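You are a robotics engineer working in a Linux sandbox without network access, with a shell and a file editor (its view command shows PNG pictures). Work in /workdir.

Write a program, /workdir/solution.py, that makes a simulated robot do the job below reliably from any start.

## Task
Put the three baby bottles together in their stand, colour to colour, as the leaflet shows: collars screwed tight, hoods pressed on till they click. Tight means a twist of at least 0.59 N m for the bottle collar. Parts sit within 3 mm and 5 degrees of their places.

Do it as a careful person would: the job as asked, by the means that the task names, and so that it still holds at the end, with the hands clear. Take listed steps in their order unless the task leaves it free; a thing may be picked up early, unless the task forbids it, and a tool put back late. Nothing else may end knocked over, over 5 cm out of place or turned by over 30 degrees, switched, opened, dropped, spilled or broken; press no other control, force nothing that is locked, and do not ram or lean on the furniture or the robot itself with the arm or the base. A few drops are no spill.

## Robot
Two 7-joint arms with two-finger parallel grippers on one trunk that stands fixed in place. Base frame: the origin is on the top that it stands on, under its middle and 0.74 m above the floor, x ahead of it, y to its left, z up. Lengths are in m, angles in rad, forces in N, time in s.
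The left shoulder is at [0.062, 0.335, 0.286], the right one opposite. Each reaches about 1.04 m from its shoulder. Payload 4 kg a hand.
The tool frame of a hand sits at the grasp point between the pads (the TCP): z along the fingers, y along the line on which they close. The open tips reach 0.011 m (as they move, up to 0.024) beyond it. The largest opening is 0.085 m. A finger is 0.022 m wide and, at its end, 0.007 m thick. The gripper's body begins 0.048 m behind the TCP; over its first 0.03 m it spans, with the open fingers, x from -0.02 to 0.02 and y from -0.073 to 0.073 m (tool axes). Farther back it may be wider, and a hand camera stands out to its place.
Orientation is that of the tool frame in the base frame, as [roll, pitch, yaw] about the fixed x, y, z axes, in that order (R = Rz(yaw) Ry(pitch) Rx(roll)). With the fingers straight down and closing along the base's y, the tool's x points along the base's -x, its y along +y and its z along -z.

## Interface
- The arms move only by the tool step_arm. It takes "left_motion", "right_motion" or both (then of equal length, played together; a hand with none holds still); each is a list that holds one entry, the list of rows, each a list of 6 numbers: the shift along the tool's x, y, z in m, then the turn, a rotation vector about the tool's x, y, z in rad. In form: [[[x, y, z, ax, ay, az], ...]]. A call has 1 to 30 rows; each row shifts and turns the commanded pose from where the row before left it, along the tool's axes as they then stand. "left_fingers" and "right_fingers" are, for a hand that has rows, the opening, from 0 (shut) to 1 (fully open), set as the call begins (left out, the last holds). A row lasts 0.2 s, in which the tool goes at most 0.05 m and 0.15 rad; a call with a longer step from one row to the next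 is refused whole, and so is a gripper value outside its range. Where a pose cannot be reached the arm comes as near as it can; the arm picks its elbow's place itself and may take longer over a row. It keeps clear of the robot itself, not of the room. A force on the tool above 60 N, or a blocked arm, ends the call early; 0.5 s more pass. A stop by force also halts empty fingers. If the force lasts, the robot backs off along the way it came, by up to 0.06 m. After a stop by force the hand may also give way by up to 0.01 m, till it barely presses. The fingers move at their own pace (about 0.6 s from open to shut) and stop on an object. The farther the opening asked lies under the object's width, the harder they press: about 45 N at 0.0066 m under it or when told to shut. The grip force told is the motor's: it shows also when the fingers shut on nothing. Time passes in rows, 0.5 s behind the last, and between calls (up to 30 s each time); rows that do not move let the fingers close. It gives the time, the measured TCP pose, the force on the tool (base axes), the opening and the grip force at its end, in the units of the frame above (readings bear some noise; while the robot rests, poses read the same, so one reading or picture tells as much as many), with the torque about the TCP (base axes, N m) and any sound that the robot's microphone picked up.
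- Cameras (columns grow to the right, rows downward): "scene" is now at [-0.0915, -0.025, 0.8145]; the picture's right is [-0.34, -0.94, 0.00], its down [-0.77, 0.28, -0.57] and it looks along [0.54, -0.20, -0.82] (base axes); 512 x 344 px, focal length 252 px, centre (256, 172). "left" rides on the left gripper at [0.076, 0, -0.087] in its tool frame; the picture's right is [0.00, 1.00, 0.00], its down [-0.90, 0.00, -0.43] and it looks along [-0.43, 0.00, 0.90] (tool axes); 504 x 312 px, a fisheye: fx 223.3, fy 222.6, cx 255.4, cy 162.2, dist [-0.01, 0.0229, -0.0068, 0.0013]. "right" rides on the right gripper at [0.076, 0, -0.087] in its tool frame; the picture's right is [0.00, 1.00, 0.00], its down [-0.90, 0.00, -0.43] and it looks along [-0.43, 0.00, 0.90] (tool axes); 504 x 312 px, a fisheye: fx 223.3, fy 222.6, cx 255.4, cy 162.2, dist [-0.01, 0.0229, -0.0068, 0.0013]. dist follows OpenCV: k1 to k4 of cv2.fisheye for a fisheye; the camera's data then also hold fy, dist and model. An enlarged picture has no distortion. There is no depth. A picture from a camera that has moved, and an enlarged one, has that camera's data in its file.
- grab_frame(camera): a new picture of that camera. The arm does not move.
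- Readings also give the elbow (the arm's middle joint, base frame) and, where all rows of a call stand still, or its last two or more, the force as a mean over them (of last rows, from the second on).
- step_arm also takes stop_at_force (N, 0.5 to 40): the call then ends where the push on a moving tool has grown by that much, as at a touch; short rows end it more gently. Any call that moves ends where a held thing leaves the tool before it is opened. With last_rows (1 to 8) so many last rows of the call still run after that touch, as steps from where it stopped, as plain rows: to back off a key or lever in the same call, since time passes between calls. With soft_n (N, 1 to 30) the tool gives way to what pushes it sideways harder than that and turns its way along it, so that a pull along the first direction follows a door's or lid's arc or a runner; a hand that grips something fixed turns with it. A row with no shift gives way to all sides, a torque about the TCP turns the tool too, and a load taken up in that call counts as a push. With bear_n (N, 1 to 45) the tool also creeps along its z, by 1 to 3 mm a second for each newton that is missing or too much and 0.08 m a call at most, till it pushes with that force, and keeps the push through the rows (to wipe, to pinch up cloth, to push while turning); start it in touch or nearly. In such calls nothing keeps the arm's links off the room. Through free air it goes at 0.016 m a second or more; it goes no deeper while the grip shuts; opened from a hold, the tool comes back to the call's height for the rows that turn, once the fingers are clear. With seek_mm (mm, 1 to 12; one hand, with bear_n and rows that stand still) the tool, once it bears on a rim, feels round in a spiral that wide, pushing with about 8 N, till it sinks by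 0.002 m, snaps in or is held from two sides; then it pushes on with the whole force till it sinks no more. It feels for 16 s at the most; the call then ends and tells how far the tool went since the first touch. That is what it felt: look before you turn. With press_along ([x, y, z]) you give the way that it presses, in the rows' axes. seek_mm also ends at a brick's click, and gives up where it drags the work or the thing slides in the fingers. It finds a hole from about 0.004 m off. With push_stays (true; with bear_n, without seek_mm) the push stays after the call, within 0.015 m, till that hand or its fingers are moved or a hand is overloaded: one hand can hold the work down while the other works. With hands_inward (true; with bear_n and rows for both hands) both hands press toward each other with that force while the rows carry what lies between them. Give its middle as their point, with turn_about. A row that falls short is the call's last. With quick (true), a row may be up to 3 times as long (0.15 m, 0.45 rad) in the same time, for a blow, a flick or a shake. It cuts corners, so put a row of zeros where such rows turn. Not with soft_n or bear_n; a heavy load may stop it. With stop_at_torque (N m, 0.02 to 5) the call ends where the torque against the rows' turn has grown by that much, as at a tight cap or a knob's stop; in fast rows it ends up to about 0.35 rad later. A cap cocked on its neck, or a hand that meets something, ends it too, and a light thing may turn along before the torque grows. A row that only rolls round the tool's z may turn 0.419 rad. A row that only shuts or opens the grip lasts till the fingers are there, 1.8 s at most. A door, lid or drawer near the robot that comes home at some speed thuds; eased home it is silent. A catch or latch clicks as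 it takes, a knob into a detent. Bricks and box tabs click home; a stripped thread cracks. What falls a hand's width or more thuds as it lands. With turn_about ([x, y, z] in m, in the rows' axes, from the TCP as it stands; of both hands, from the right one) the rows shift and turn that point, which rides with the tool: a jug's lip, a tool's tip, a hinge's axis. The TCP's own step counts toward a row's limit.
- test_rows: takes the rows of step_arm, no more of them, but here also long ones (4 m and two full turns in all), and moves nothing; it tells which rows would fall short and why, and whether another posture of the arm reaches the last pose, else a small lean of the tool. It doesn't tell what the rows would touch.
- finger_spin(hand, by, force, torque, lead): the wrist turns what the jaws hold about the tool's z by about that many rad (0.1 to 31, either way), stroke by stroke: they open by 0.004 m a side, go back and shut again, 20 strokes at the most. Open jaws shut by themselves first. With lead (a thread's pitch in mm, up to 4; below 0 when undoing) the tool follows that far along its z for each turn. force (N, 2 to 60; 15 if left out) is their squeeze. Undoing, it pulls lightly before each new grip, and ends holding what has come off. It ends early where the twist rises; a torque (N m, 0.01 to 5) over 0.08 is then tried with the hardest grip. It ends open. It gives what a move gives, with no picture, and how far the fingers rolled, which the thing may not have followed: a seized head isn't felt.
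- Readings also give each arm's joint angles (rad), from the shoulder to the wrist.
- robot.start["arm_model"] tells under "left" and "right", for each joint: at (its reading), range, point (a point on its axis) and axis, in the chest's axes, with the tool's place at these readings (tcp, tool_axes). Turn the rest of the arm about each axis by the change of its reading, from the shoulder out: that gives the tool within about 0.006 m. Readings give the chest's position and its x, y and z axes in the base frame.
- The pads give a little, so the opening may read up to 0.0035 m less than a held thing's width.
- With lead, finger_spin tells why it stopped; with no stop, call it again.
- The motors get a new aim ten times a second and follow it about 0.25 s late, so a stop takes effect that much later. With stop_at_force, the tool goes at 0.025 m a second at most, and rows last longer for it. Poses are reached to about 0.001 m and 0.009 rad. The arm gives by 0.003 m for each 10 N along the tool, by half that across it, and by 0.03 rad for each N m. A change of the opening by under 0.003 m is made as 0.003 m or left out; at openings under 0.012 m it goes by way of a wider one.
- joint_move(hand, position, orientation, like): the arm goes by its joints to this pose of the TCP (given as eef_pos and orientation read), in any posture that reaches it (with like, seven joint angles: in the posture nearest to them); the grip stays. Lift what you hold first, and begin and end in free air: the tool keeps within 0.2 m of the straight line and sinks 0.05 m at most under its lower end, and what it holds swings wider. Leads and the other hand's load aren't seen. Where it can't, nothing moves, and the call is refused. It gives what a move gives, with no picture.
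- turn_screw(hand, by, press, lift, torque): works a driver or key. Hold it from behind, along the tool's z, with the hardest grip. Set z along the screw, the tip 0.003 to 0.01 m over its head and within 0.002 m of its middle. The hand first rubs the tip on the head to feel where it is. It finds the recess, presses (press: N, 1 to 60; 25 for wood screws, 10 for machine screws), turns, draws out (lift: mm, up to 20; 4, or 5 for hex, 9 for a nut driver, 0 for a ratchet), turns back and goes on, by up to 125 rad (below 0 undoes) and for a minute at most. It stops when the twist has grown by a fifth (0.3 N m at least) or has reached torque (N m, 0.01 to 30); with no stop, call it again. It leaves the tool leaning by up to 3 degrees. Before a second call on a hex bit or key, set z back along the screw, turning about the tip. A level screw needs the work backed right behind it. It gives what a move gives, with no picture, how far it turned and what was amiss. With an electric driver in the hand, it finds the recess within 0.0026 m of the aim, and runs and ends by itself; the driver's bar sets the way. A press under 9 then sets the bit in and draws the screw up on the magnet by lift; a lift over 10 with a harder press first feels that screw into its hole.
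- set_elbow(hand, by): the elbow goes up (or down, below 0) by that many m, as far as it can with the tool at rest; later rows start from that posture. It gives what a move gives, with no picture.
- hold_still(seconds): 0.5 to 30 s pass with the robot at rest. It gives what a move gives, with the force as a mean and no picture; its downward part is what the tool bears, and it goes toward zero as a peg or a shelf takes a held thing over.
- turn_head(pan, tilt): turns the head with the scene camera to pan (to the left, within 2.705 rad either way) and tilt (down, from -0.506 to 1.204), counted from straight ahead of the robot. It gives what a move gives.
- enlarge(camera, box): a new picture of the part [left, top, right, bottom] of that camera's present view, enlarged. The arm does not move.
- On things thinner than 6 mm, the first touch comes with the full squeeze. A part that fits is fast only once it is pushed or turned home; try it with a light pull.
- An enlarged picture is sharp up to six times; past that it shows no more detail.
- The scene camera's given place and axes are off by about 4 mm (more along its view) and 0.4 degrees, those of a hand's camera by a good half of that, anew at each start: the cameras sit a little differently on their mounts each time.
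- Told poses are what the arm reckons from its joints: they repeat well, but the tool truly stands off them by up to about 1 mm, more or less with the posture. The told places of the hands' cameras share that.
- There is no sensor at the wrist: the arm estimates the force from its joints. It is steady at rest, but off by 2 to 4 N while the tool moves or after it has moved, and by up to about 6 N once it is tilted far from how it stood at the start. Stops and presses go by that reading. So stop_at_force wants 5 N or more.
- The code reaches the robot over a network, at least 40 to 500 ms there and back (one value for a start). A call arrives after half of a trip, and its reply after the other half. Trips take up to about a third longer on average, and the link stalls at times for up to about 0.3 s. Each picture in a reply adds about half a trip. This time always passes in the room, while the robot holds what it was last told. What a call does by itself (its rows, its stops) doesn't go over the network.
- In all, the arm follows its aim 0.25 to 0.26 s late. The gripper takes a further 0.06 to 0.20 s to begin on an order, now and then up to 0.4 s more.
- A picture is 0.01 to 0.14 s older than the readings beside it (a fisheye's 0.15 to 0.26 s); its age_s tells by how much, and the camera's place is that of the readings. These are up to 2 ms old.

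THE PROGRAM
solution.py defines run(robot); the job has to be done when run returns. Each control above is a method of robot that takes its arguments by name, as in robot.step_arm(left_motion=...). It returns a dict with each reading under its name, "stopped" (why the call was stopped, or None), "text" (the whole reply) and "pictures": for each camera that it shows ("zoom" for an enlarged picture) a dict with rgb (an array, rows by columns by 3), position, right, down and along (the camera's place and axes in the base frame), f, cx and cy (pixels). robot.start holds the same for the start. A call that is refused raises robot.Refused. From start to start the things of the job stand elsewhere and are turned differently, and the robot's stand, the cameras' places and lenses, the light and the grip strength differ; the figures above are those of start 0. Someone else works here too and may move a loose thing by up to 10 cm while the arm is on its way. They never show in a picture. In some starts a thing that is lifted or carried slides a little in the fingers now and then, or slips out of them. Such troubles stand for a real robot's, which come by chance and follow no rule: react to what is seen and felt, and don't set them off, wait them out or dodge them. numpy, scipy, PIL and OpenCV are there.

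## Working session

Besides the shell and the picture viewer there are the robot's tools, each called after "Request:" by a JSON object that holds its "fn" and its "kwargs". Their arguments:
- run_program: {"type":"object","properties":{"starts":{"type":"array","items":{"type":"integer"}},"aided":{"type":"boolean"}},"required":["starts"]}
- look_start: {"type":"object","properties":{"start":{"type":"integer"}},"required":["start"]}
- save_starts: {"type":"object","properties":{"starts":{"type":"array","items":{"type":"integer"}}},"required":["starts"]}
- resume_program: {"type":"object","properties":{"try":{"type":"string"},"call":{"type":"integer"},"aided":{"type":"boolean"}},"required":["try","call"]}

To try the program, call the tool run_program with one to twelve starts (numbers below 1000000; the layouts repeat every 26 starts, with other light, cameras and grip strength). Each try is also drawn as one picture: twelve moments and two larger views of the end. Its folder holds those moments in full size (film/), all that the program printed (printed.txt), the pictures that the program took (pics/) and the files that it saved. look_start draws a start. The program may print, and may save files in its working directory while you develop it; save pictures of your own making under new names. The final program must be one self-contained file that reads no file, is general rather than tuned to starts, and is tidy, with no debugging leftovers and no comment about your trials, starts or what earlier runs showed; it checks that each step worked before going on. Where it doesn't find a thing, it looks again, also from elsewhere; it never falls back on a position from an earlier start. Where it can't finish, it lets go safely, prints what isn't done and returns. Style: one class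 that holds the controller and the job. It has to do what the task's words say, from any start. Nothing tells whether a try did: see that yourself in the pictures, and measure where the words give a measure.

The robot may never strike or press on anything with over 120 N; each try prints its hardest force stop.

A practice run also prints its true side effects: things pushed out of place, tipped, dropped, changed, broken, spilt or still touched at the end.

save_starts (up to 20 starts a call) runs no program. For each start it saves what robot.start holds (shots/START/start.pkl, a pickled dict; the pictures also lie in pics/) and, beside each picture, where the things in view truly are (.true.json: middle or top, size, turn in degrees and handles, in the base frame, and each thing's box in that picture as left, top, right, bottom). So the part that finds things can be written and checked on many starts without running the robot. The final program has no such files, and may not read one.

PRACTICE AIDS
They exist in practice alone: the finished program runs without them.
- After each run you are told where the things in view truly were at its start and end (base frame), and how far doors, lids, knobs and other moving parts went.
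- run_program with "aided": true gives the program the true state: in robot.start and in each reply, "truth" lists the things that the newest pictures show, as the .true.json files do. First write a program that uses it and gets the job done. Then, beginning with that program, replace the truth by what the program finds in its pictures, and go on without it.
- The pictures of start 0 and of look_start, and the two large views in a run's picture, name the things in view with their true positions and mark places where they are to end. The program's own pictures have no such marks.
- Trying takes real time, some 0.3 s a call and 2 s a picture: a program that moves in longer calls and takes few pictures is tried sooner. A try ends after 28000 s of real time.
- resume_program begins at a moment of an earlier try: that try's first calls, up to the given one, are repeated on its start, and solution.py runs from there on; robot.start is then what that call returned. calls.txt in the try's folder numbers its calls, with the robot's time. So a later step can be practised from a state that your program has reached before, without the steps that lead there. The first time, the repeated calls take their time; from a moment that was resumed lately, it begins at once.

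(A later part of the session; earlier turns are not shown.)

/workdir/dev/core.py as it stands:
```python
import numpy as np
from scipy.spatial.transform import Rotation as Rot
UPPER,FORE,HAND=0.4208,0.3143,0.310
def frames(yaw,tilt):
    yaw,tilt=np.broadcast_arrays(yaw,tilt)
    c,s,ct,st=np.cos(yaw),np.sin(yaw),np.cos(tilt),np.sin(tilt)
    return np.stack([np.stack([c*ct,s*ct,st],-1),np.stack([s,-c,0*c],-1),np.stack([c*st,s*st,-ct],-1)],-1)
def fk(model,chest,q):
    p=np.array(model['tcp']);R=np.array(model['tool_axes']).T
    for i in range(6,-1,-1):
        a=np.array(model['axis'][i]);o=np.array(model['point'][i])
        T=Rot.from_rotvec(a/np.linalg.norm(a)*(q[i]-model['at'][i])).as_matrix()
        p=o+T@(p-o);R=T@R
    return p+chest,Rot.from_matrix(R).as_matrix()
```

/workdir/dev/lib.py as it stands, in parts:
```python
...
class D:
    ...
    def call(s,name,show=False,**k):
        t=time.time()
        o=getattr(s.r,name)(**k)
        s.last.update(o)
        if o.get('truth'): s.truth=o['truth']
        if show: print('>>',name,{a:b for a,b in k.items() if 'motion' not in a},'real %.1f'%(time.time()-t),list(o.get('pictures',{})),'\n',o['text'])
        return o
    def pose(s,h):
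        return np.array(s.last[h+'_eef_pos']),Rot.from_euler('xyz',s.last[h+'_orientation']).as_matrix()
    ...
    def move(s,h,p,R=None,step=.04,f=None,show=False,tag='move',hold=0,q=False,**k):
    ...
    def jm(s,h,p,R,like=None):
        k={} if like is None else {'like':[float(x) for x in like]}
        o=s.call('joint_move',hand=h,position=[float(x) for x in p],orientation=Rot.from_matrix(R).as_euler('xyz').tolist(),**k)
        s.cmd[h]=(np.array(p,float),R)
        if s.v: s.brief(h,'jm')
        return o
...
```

View /workdir/pics/map.png

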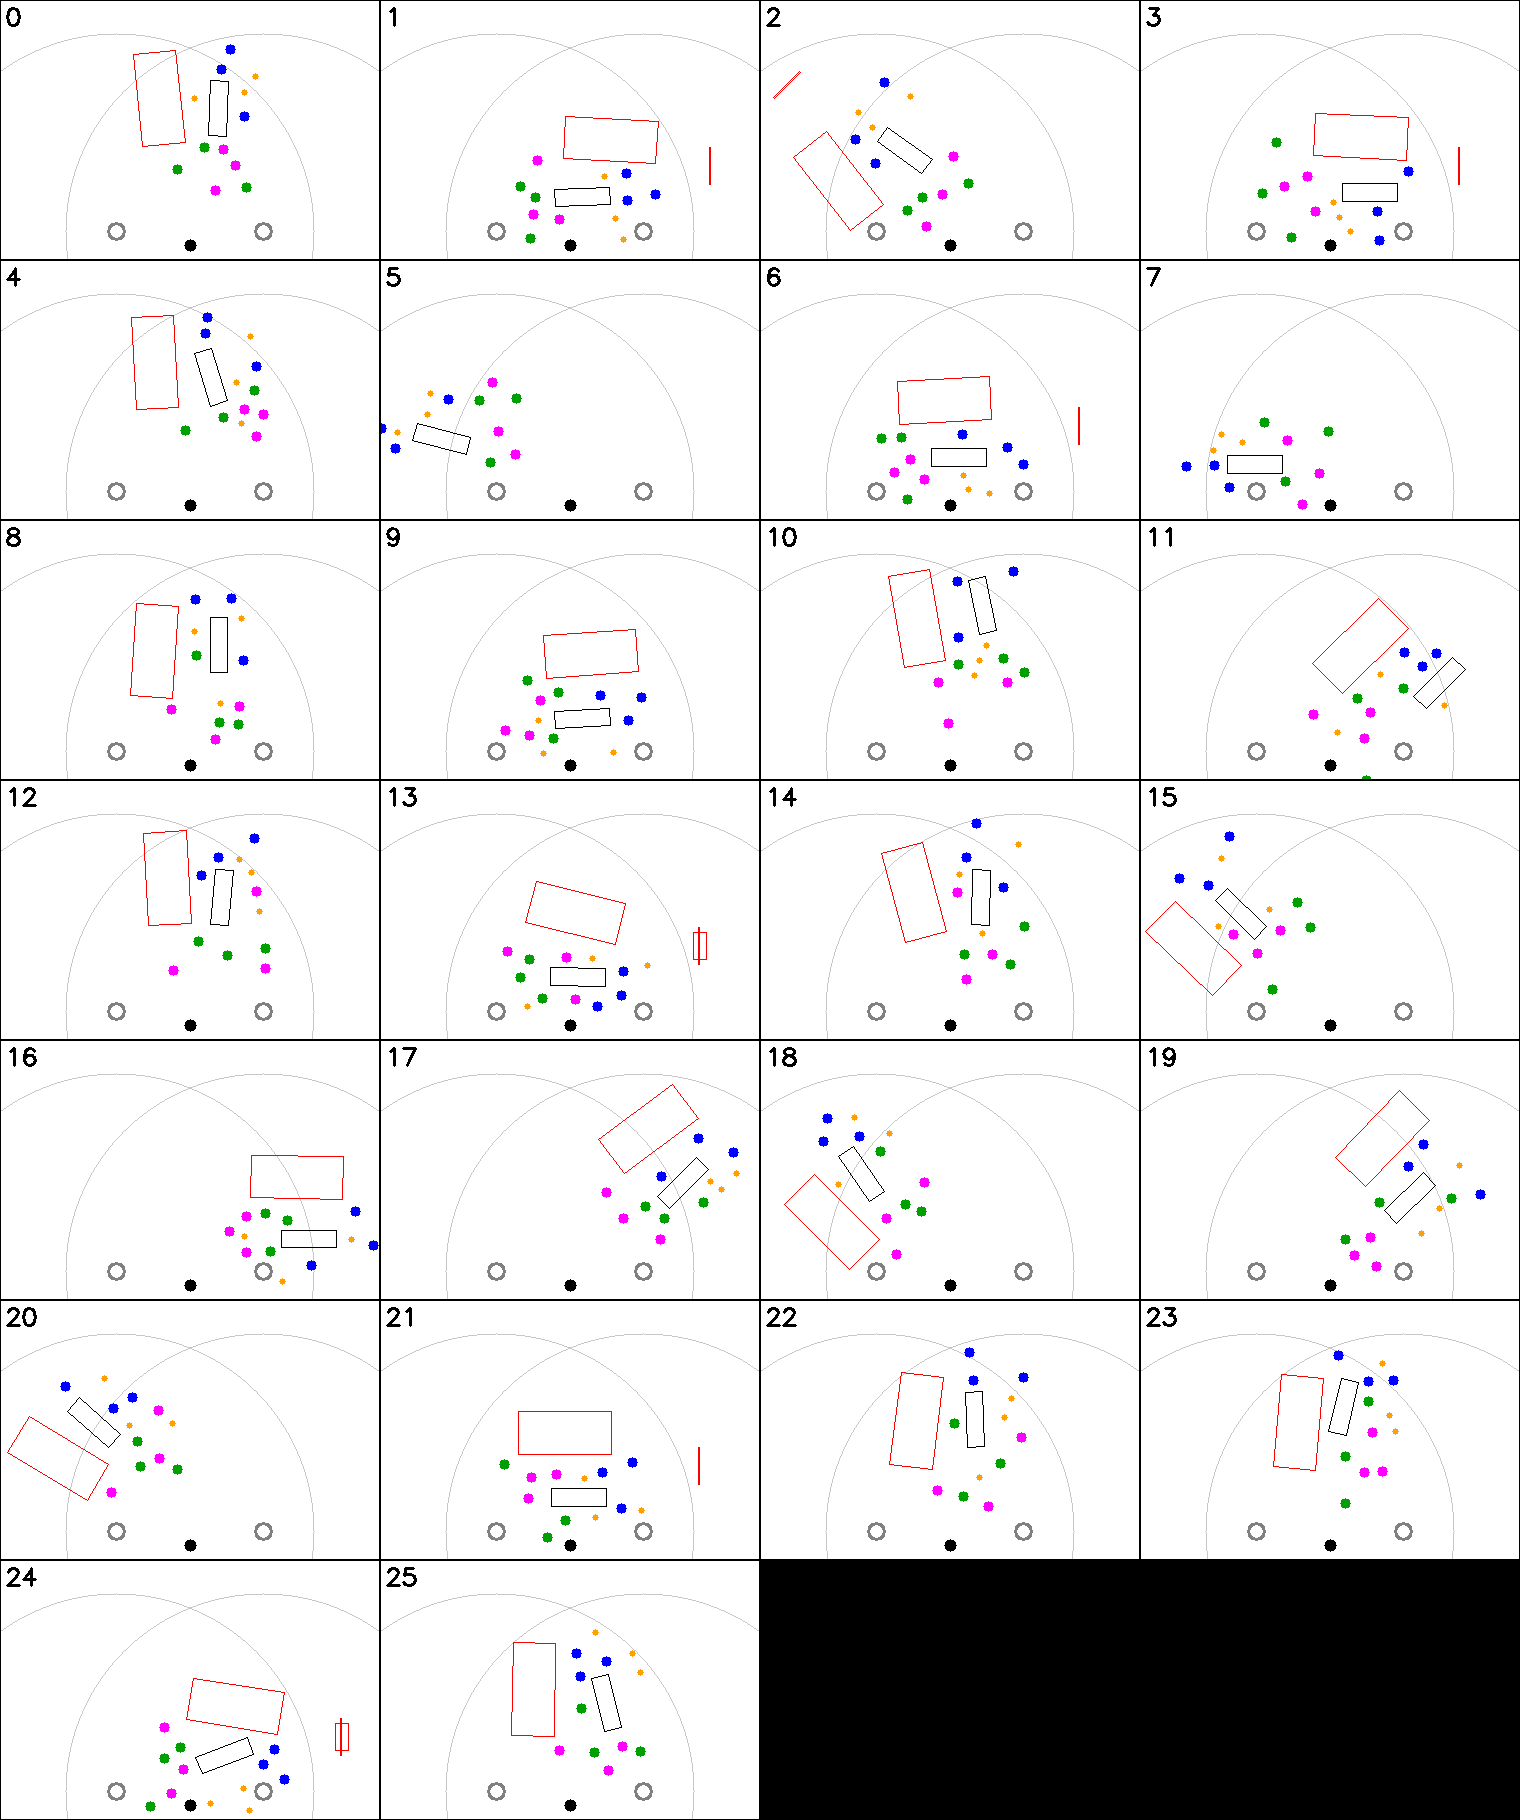

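```bash
cd /workdir; ls runs/017_start7 runs/017_start7/pics | head -60; cat dev/tile.py; cat runs/017_start7/printed.txt | cut -c1-300; python3 - <<'E'
import pickle,numpy as np,cv2
for s in (7,11):
    d=pickle.load(open(f'runs/017_start{s}/data.pkl','rb'))
    T=[t['rgb'] for t in d['scene']]
    im=np.vstack([np.hstack(T[i*3:i*3+3]) for i in range(3)])
    cv2.imwrite(f'pics/tiles{s}.png',im[...,::-1])
    print({k:v for k,v in d['scene'][0].items() if k!='rgb'}, d['scene'][0]['rgb'].shape)
    print({k:v for k,v in d['left'].items() if k!='rgb'})
    for t in d['truth']: print(t)
E
```

```text
runs/017_start7:
calls.txt
data.pkl
film
film.png
pics
printed.txt
solution.py

runs/017_start7/pics:
000_left.json
000_left.png
000_right.json
000_right.png
000_scene.json
000_scene.png
010_scene.json
010_scene.png
011_zoom.json
011_zoom.png
012_zoom.json
012_zoom.png
013_zoom.json
013_zoom.png
014_zoom.json
014_zoom.png
015_zoom.json
015_zoom.png
016_zoom.json
016_zoom.png
017_zoom.json
017_zoom.png
018_zoom.json
018_zoom.png
019_zoom.json
019_zoom.png
020_scene.json
020_scene.png
021_left.json
021_left.png
022_right.json
022_right.png
import cv2,sys,numpy as np,glob
def tile(fs,out='/workdir/pics/a.png',cols=2,w=756,label=True):
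    ims=[]
    for f in fs:
        i=cv2.imread(f) if isinstance(f,str) else f
        i=cv2.resize(i,(w,int(i.shape[0]*w/i.shape[1])),interpolation=cv2.INTER_CUBIC if w>i.shape[1] else cv2.INTER_AREA)
        if isinstance(f,str) and label: cv2.putText(i,f.split('/')[-1][:-4],(4,14),0,.45,(0,255,255),1)
        ims.append(i)
    H=max(i.shape[0] for i in ims)
    ims=[np.pad(i,((0,H-i.shape[0]),(0,0),(0,0))) for i in ims]
    while len(ims)%cols: ims.append(np.zeros_like(ims[0]))
    cv2.imwrite(out,np.vstack([np.hstack(ims[i:i+cols]) for i in range(0,len(ims),cols)]))
if __name__=='__main__':
    tile(sys.argv[3:],cols=int(sys.argv[1]),w=int(sys.argv[2]))
left [-0.4262  0.      0.      1.35    0.      1.75    0.    ] [-0.206, -0.005, 0.22, 1.354, 0.0, 1.752, -0.003] [0.351, 0.4608, 0.4663] 10.1
left [-0.4262 -0.2     0.      0.45    0.      1.8     0.    ] [-0.377, -0.19, 0.002, 0.428, 0.042, 1.817, -0.009] [0.3055, 0.4397, 0.8608] 13.2
right [0.8544 0.     0.     1.35   0.     1.75   0.    ] [0.911, -0.005, 0.054, 1.354, 0.003, 1.747, -0.002] [0.2688, -0.0888, 0.4661] 20.6
right [ 0.8544 -0.2     0.      0.45    0.      1.8     0.    ] [0.859, -0.19, 0.007, 0.429, -0.005, 1.815, 0.003] [0.2357, -0.1261, 0.8608] 23.7
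{'position': array([-0.1039,  0.0365,  0.808 ]), 'right': array([ 0.5454, -0.8382,  0.    ]), 'down': array([-0.7279, -0.4736, -0.4959]), 'along': array([ 0.4157,  0.2705, -0.8684]), 'f': 508.2, 'cx': 655.4, 'cy': 440.3, 'age_s': 0.035} (344, 512, 3)
{'position': array([0.2672, 0.4223, 0.967 ]), 'right': array([ 4.098e-01, -9.121e-01, -8.000e-04]), 'down': array([-0.731 , -0.3279, -0.5985]), 'along': array([ 0.5456,  0.2458, -0.8011]), 'f': 223.3, 'cx': 255.4, 'cy': 162.2, 'fy': 222.6, 'dist': array([-0.01  ,  0.0229, -0.0068,  0.0013]), 'model': 'fisheye', 'age_s': 0.193}
{'name': 'bottle stand', 'centre': [0.185, 0.34, 0.017], 'size': [0.25, 0.08, 0.034], 'yaw': 90.0, 'tilt': 0, 'foot_top_z': [0.0, 0.034]}
{'name': 'baby bottle', 'centre': [0.079, 0.459, 0.055], 'size': [0.05, 0.05, 0.109], 'yaw': 63.0, 'tilt': 0, 'foot_top_z': [0.0, 0.109]}
{'name': 'bottle teat', 'centre': [0.282, 0.4, 0.021], 'size': [0.034, 0.034, 0.041], 'yaw': 109.0, 'tilt': 0, 'foot_top_z': [0.0, 0.041]}
{'name': 'baby bottle', 'centre': [0.178, 0.525, 0.055], 'size': [0.05, 0.05, 0.109], 'yaw': -71.0, 'tilt': 0, 'foot_top_z': [0.0, 0.109]}
{'name': 'bottle teat', 'centre': [0.319, 0.493, 0.021], 'size': [0.034, 0.034, 0.041], 'yaw': 60.0, 'tilt': 0, 'foot_top_z': [0.0, 0.041]}
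{'name': 'baby bottle', 'centre': [0.175, 0.652, 0.055], 'size': [0.05, 0.05, 0.109], 'yaw': 8.0, 'tilt': 0, 'foot_top_z': [0.0, 0.109]}
{'name': 'bottle teat', 'centre': [0.248, 0.529, 0.021], 'size': [0.034, 0.034, 0.041], 'yaw': 23.0, 'tilt': 0, 'foot_top_z': [0.0, 0.041]}
{'name': 'bottle collar', 'centre': [0.373, 0.299, 0.009], 'size': [0.046, 0.046, 0.017], 'yaw': 65.0, 'tilt': 0, 'foot_top_z': [0.0, 0.017]}
{'name': 'bottle hood', 'centre': [0.003, 0.126, 0.022], 'size': [0.046, 0.046, 0.044], 'yaw': 108.0, 'tilt': 0, 'foot_top_z': [0.0, 0.044]}
{'name': 'bottle collar', 'centre': [0.105, 0.203, 0.009], 'size': [0.046, 0.046, 0.017], 'yaw': 93.0, 'tilt': 0, 'foot_top_z': [0.0, 0.017]}
{'name': 'bottle hood', 'centre': [0.291, 0.194, 0.022], 'size': [0.046, 0.046, 0.044], 'yaw': -151.0, 'tilt': 0, 'foot_top_z': [0.0, 0.044]}
{'name': 'bottle collar', 'centre': [0.332, 0.009, 0.009], 'size': [0.046, 0.046, 0.017], 'yaw': -40.0, 'tilt': 0, 'foot_top_z': [0.0, 0.017]}
{'name': 'bottle hood', 'centre': [0.145, 0.049, 0.022], 'size': [0.046, 0.046, 0.044], 'yaw': -12.0, 'tilt': 0, 'foot_top_z': [0.0, 0.044]}
{'position': array([-0.0959, -0.0198,  0.808 ]), 'right': array([-0.2953, -0.9554,  0.    ]), 'down': array([-0.8291,  0.2563, -0.4968]), 'along': array([ 0.4747, -0.1467, -0.8679]), 'f': 681.5, 'cx': 655.4, 'cy': 440.3, 'age_s': 0.053} (344, 512, 3)
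{'position': array([0.2167, 0.1655, 0.9665]), 'right': array([-7.225e-01, -6.913e-01,  3.000e-04]), 'down': array([-0.5522,  0.5768, -0.602 ]), 'along': array([ 0.4161, -0.4352, -0.7985]), 'f': 223.3, 'cx': 255.4, 'cy': 162.2, 'fy': 222.6, 'dist': array([-0.01  ,  0.0229, -0.0068,  0.0013]), 'model': 'fisheye', 'age_s': 0.181}
{'name': 'bottle stand', 'centre': [0.373, -0.498, 0.017], 'size': [0.25, 0.08, 0.034], 'yaw': 135.0, 'tilt': 0, 'foot_top_z': [0.0, 0.034]}
{'name': 'baby bottle', 'centre': [0.448, -0.42, 0.055], 'size': [0.05, 0.05, 0.109], 'yaw': -28.0, 'tilt': 0, 'foot_top_z': [0.0, 0.109]}
{'name': 'bottle teat', 'centre': [0.149, -0.034, 0.021], 'size': [0.034, 0.034, 0.041], 'yaw': 104.0, 'tilt': 0, 'foot_top_z': [0.0, 0.041]}
{'name': 'baby bottle', 'centre': [0.512, -0.339, 0.055], 'size': [0.05, 0.05, 0.109], 'yaw': 164.0, 'tilt': 0, 'foot_top_z': [0.0, 0.109]}
{'name': 'bottle teat', 'centre': [0.413, -0.231, 0.021], 'size': [0.034, 0.034, 0.041], 'yaw': 113.0, 'tilt': 0, 'foot_top_z': [0.0, 0.041]}
{'name': 'baby bottle', 'centre': [0.506, -0.485, 0.055], 'size': [0.05, 0.05, 0.109], 'yaw': 176.0, 'tilt': 0, 'foot_top_z': [0.0, 0.109]}
{'name': 'bottle teat', 'centre': [0.271, -0.521, 0.021], 'size': [0.034, 0.034, 0.041], 'yaw': -25.0, 'tilt': 0, 'foot_top_z': [0.0, 0.041]}
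{'name': 'bottle collar', 'centre': [0.302, -0.125, 0.009], 'size': [0.046, 0.046, 0.017], 'yaw': 19.0, 'tilt': 0, 'foot_top_z': [0.0, 0.017]}
{'name': 'bottle hood', 'centre': [0.24, -0.185, 0.022], 'size': [0.046, 0.046, 0.044], 'yaw': -117.0, 'tilt': 0, 'foot_top_z': [0.0, 0.044]}
{'name': 'bottle collar', 'centre': [0.348, -0.332, 0.009], 'size': [0.046, 0.046, 0.017], 'yaw': -87.0, 'tilt': 0, 'foot_top_z': [0.0, 0.017]}
{'name': 'bottle hood', 'centre': [0.229, 0.074, 0.022], 'size': [0.046, 0.046, 0.044], 'yaw': 132.0, 'tilt': 0, 'foot_top_z': [0.0, 0.044]}
{'name': 'bottle collar', 'centre': [-0.069, -0.167, 0.009], 'size': [0.046, 0.046, 0.017], 'yaw': 112.0, 'tilt': 0, 'foot_top_z': [0.0, 0.017]}
{'name': 'bottle hood', 'centre': [0.12, -0.155, 0.022], 'size': [0.046, 0.046, 0.044], 'yaw': -79.0, 'tilt': 0, 'foot_top_z': [0.0, 0.044]}
```

View /workdir/pics/tiles7.png

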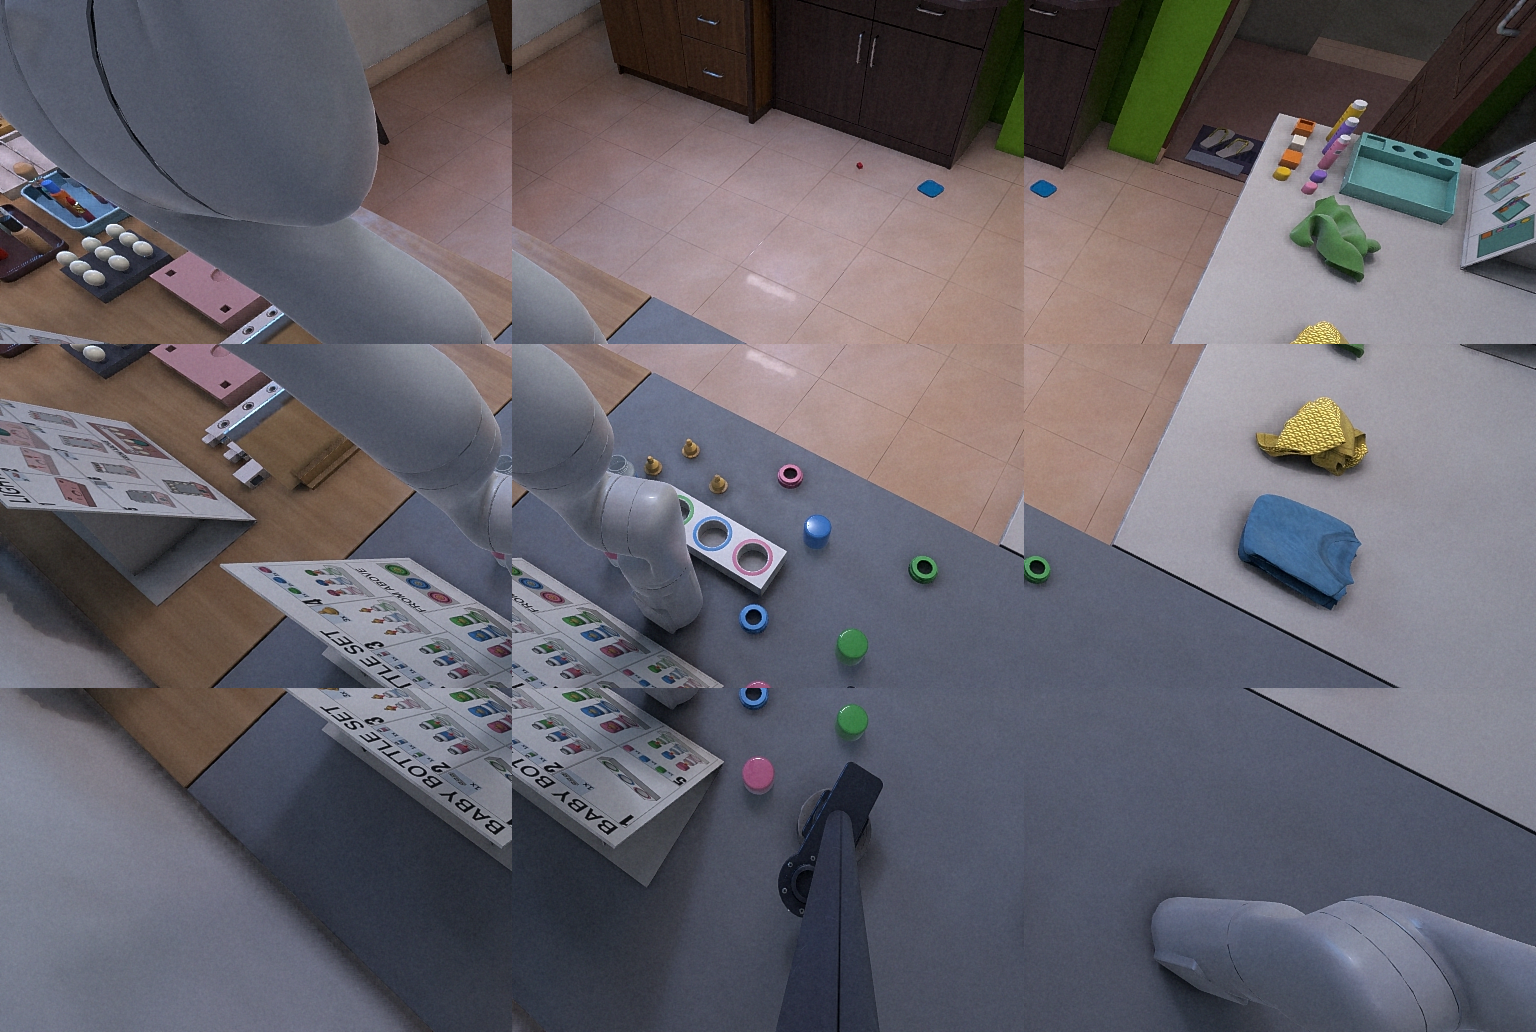

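View /workdir/pics/tiles11.png

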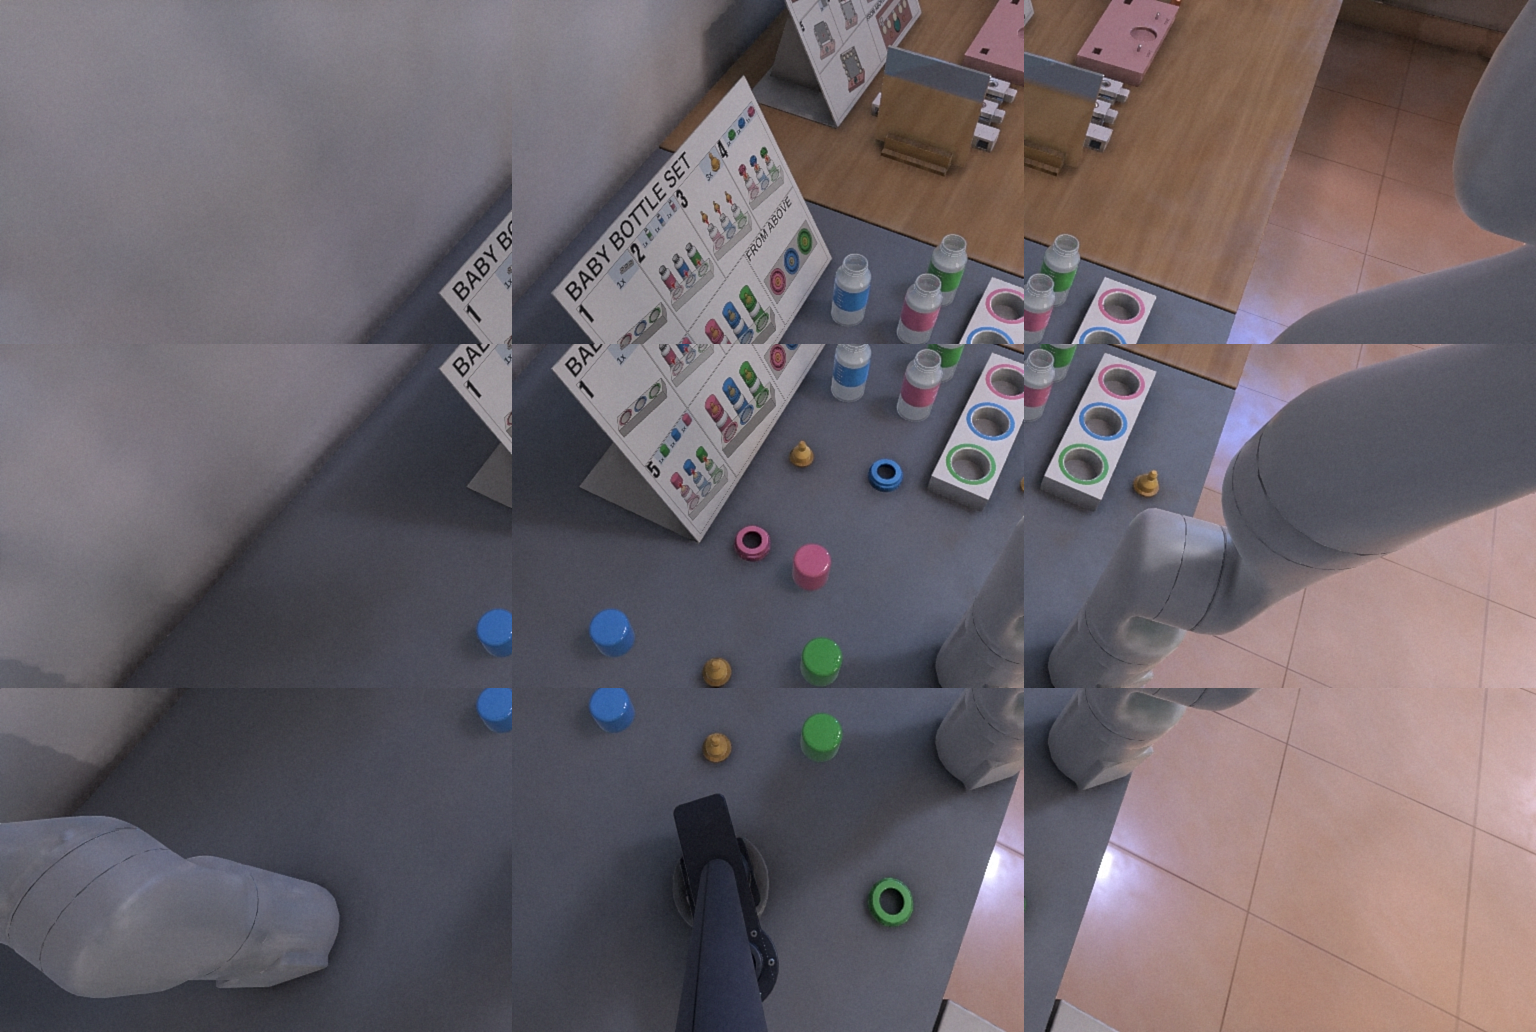

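```bash
cd /workdir; for d in runs/0*; do echo $d $(ls $d/pics | grep -c 'png') $(ls $d/pics | grep -c 'zoom.png'); done; ls runs/004_start8/pics runs/005_start8/pics | grep png | tr '\n' ' '
```

```text
runs/003_start6 10 7
runs/004_start8 6 2
runs/005_start8 22 8
runs/006_start8 14 6
runs/007_start8 10 0
runs/008_start8 8 1
runs/009_start8 18 1
runs/010_start8 11 1
runs/011_start8 29 1
runs/012_start8 20 1
runs/013_start8 19 1
runs/014_start8 0 0
runs/015_start8 10 4
runs/016_start8 9 5
runs/017_start11 16 9
runs/017_start7 16 9
000_left.png 000_right.png 000_scene.png 002_right.png 008_zoom.png 009_zoom.png 000_left.png 000_right.png 000_scene.png 008_right.png 012_scene.png 014_scene.png 017_right.png 022_zoom.png 028_zoom.png 029_scene.png 032_scene.png 034_scene.png 035_zoom.png 038_right.png 039_zoom.png 044_zoom.png 050_zoom.png 051_scene.png 056_scene.png 058_scene.png 059_zoom.png 060_zoom.png ls: cannot access 'runs/014_start8/pics': No such file or directory
ls: cannot access 'runs/014_start8/pics': No such file or directory
```

```bash
cd /workdir; python3 dev/tile.py 3 504 runs/005_start8/pics/0{08_right,17_right,22_zoom,28_zoom,35_zoom,38_right,39_zoom,44_zoom,50_zoom,59_zoom,60_zoom}.png runs/004_start8/pics/002_right.png
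```

```text
(no output)
```

View /workdir/pics/a.png

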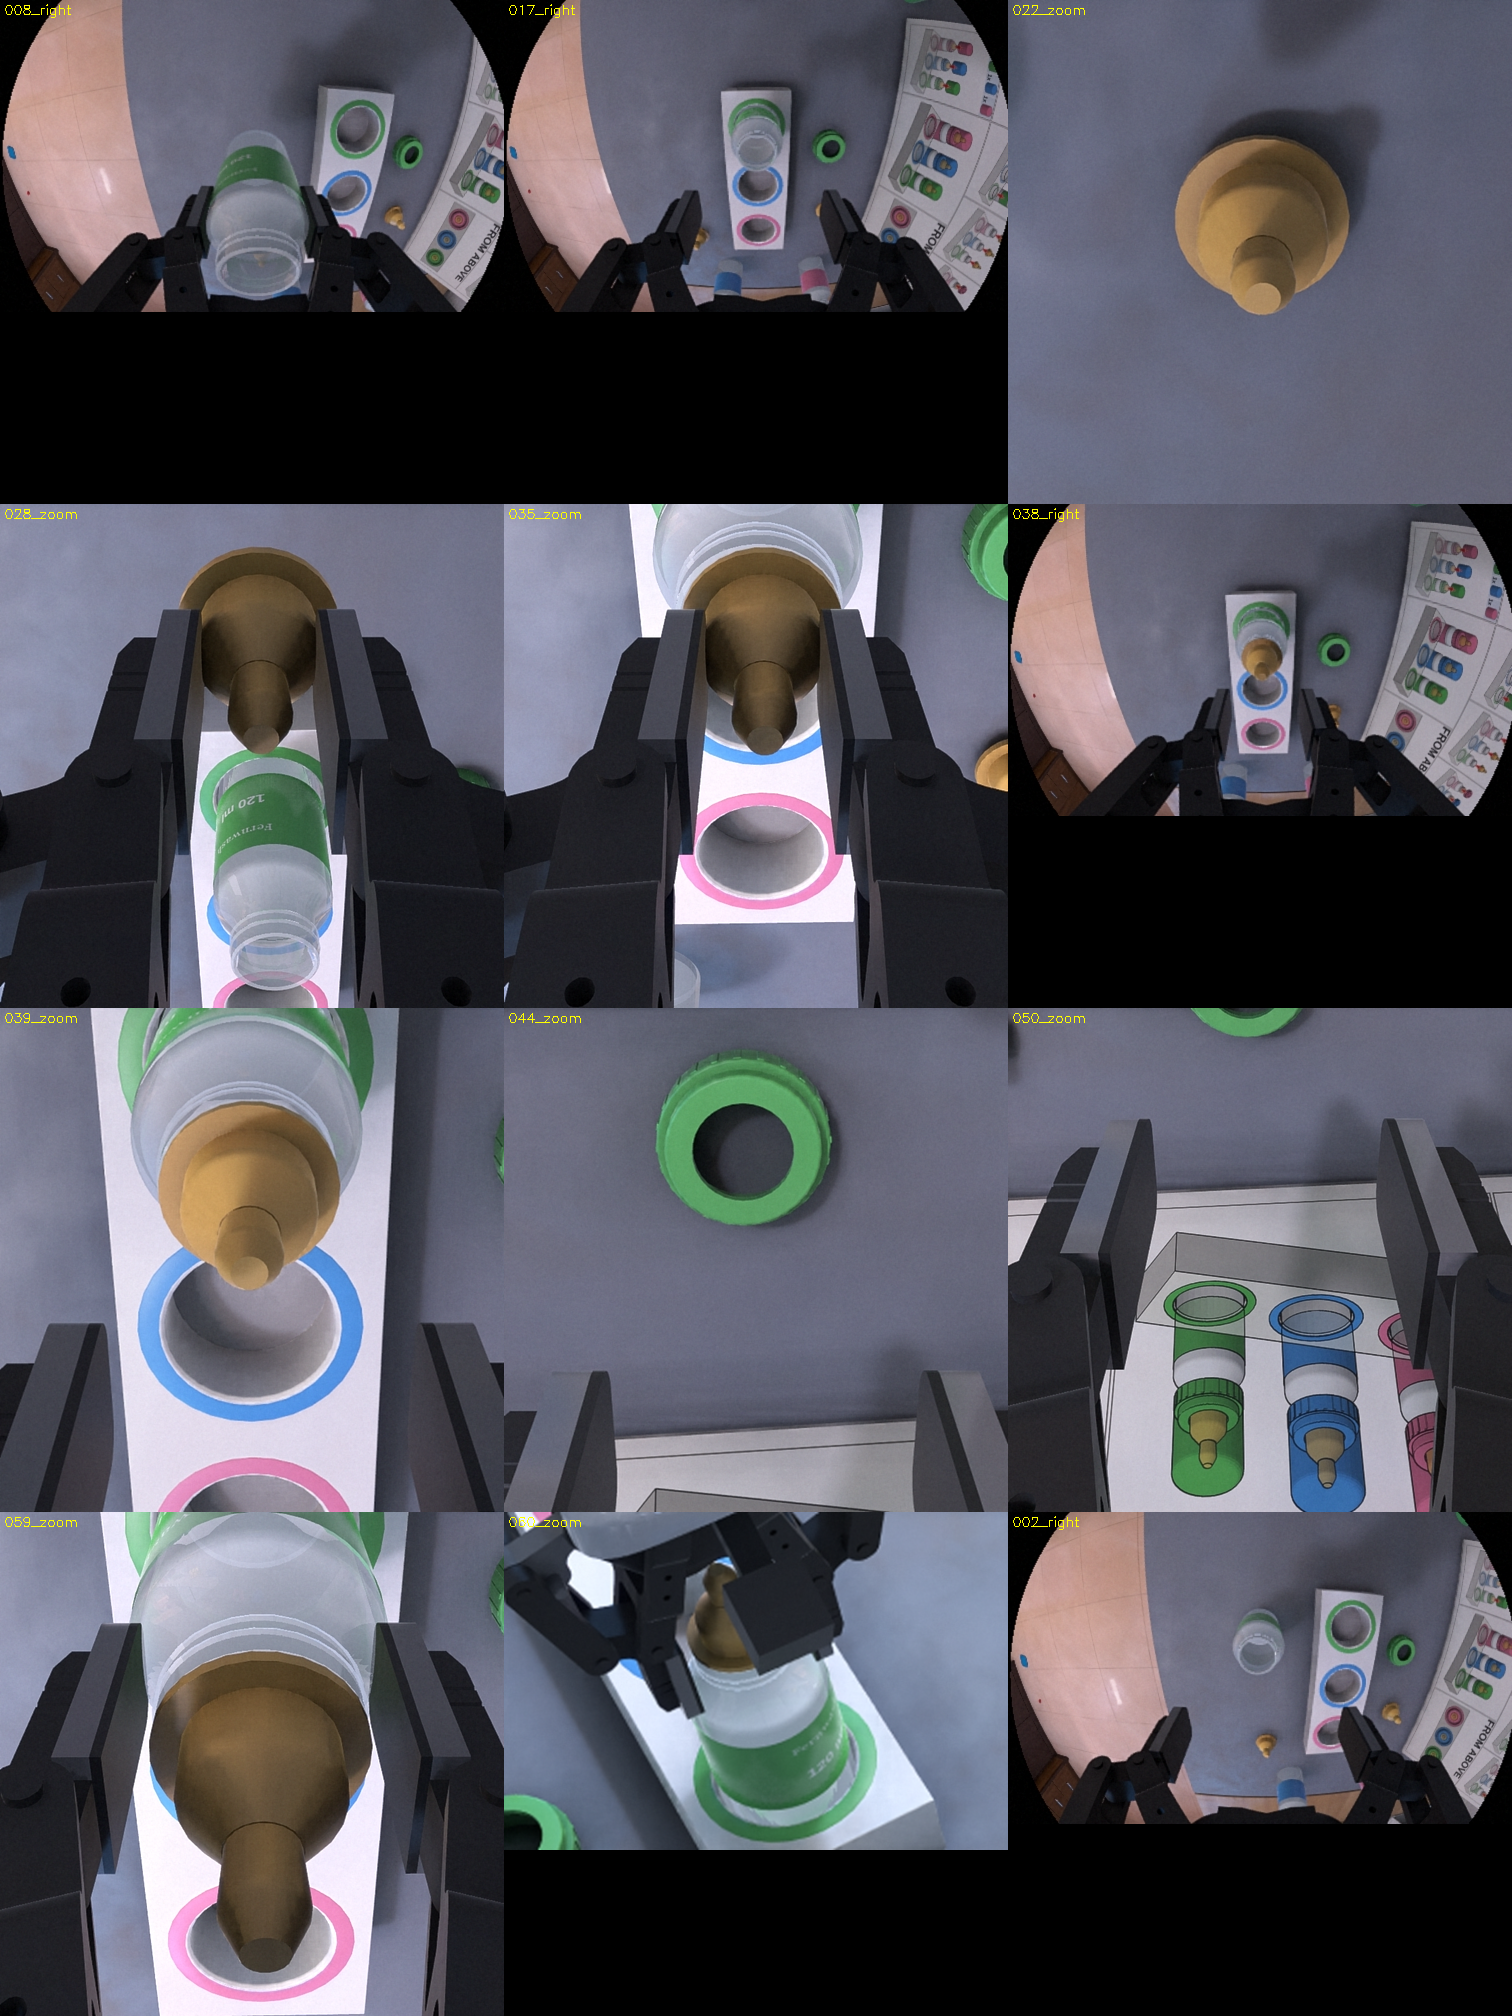

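```bash
cd /workdir; ls runs/017_start11/film runs/017_start7/film; python3 dev/tile.py 2 800 runs/017_start11/film/$(ls runs/017_start11/film | tail -1) runs/017_start11/film/$(ls runs/017_start11/film | tail -2 | head -1) runs/017_start7/film/$(ls runs/017_start7/film | tail -1) runs/017_start7/film/$(ls runs/017_start7/film | tail -2 | head -1) runs/017_start7/film/$(ls runs/017_start7/film | head -1)  runs/017_start11/film/$(ls runs/017_start11/film | head -1)
```

```text
runs/017_start11/film:
00_0s.png
01_0s.png
02_9s.png
03_9s.png
04_20s.png
05_20s.png
06_24s.png
07_24s.png
08_25s.png
09_25s.png
10_25s.png
11_25s.png

runs/017_start7/film:
00_0s.png
01_0s.png
02_10s.png
03_10s.png
04_21s.png
05_21s.png
06_25s.png
07_25s.png
08_27s.png
09_27s.png
10_28s.png
11_28s.png
```

View /workdir/pics/a.png

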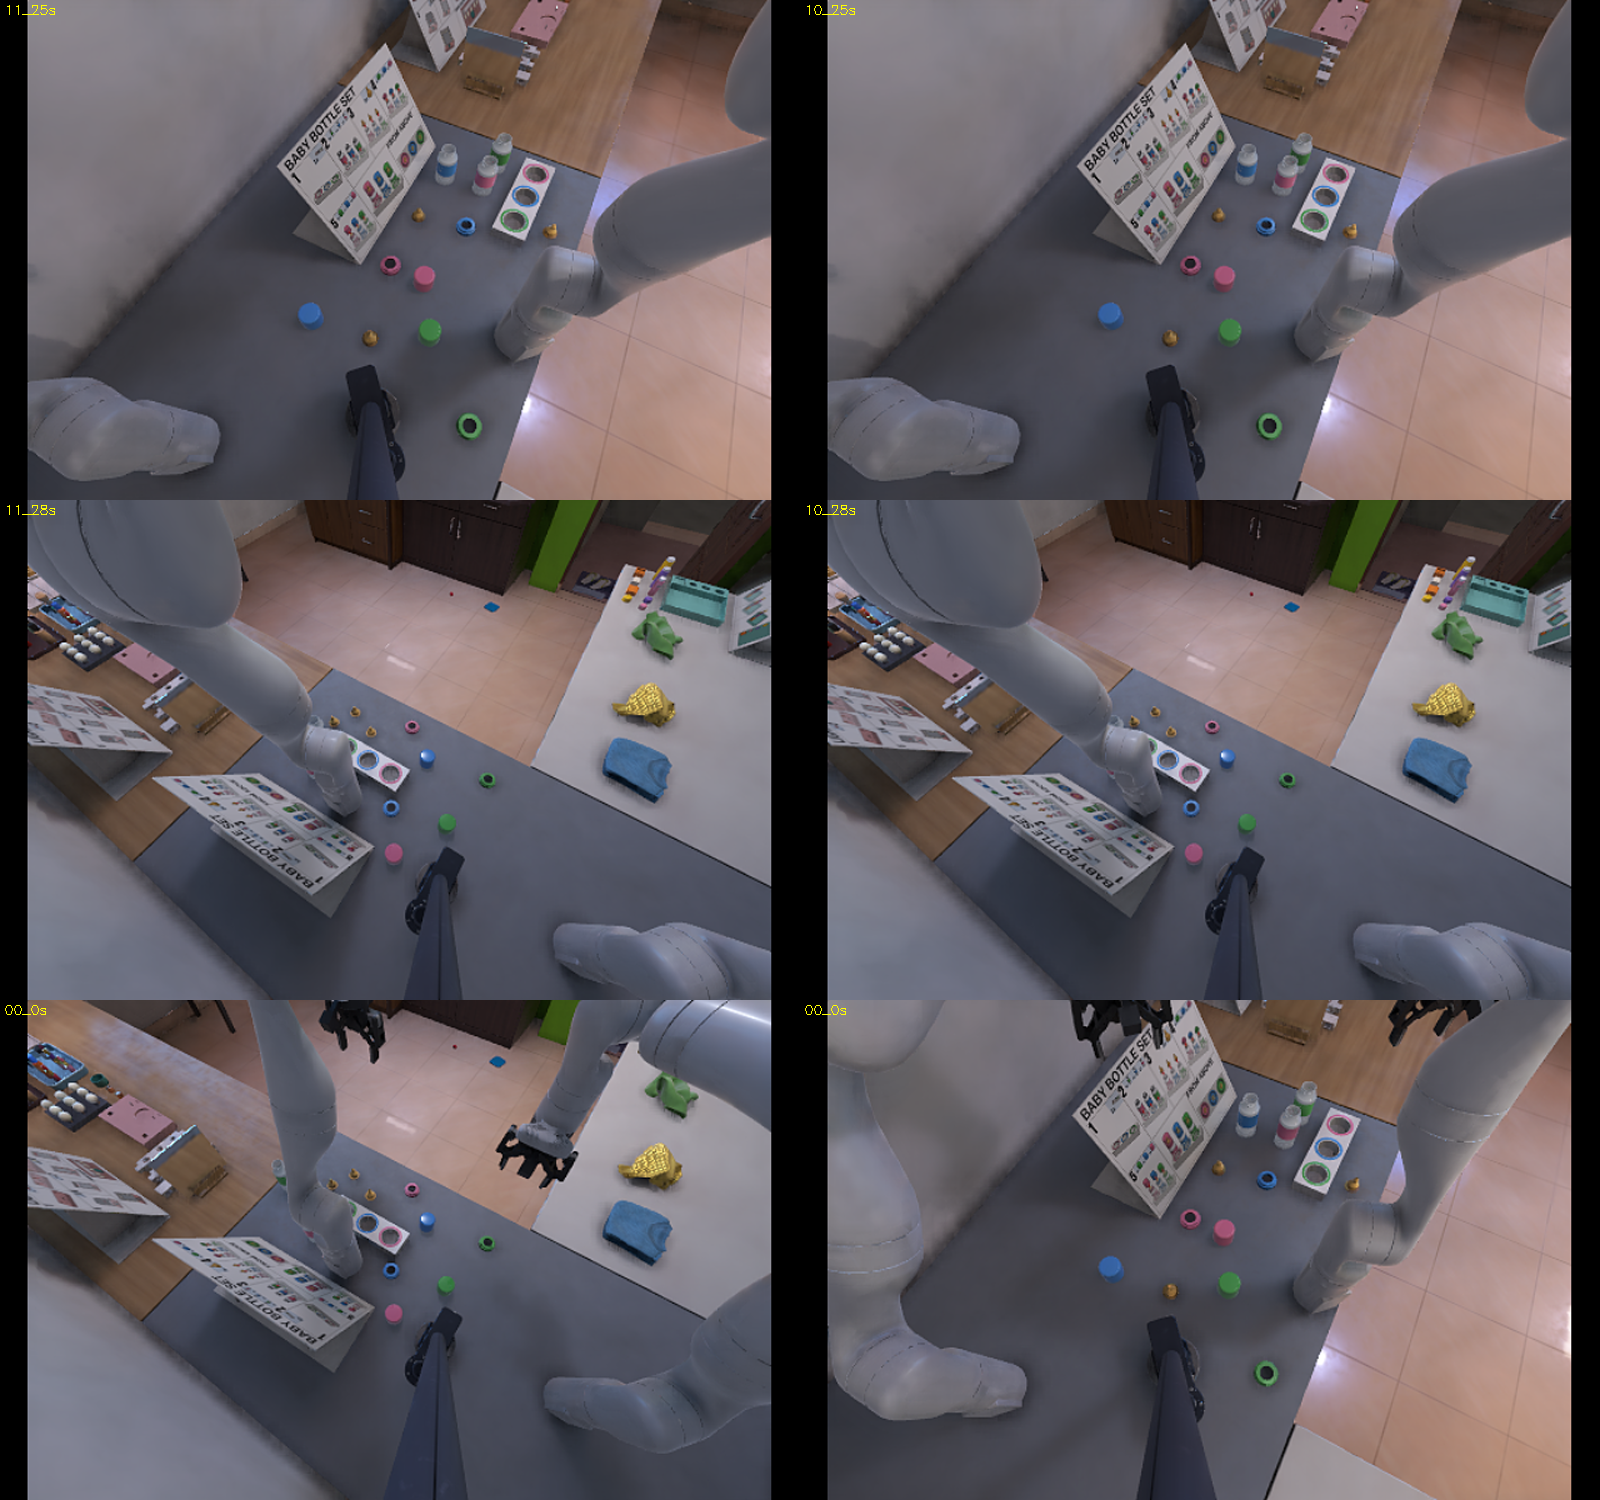

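```bash
cd /workdir; cat > solution.py <<'E'
import sys,pickle; sys.path.insert(0,'/workdir/dev')
from lib import *
from core import *
def run(robot):
    d=D(robot); d.v=False; S=robot.start; chest=np.array(S['chest position']); out={'truth':S['truth'],'scene':[],'wrist':[],'start':{k:v for k,v in S.items()}}
    M=S['arm_model']; sh={h:np.array(M[h]['point'][1])+chest for h in M}
    def posture(h,az,q):
        q=[az*M[h]['axis'][0][2]]+q
        p,R=fk(M[h],chest,q); d.jm(h,p,R,q)
    AZ={}
    for h in M:
        v=d.pose(h)[0]-sh[h]; az=AZ[h]=np.arctan2(v[1],v[0])
        d.move(h,d.pose(h)[0]*[1,1,0]+[0,0,.36])
    for h in M:
        posture(h,AZ[h],[0,0,1.35,0,1.75,0]); o=d.call('grab_frame',camera=h); out['wrist'].append(o['pictures'][h]); out['truth']=out['truth']+o['truth']
        posture(h,AZ[h],[0,0,.35,0,1.9,0])
        print(h,round(AZ[h],2),d.last[h+'_joint angles'],d.last[h+'_eef_pos'],d.last['t'])
    pan=S['head pan, tilt'][0]
    d.call('turn_head',pan=pan,tilt=1.05)
    o=d.call('grab_frame',camera='scene'); out['full']=o['pictures']['scene']; out['truth']=out['truth']+o['truth']
    for y in (0,105,210):
        for x in (0,156,312):
            out['scene'].append(d.call('enlarge',camera='scene',box=[x,y,x+200,y+134])['pictures']['zoom'])
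    out['truth']=list({(t['name'],tuple(t['centre'])):t for t in out['truth']}.values())
    pickle.dump(out,open('data.pkl','wb'))
E
echo ok
```

```text
ok
```

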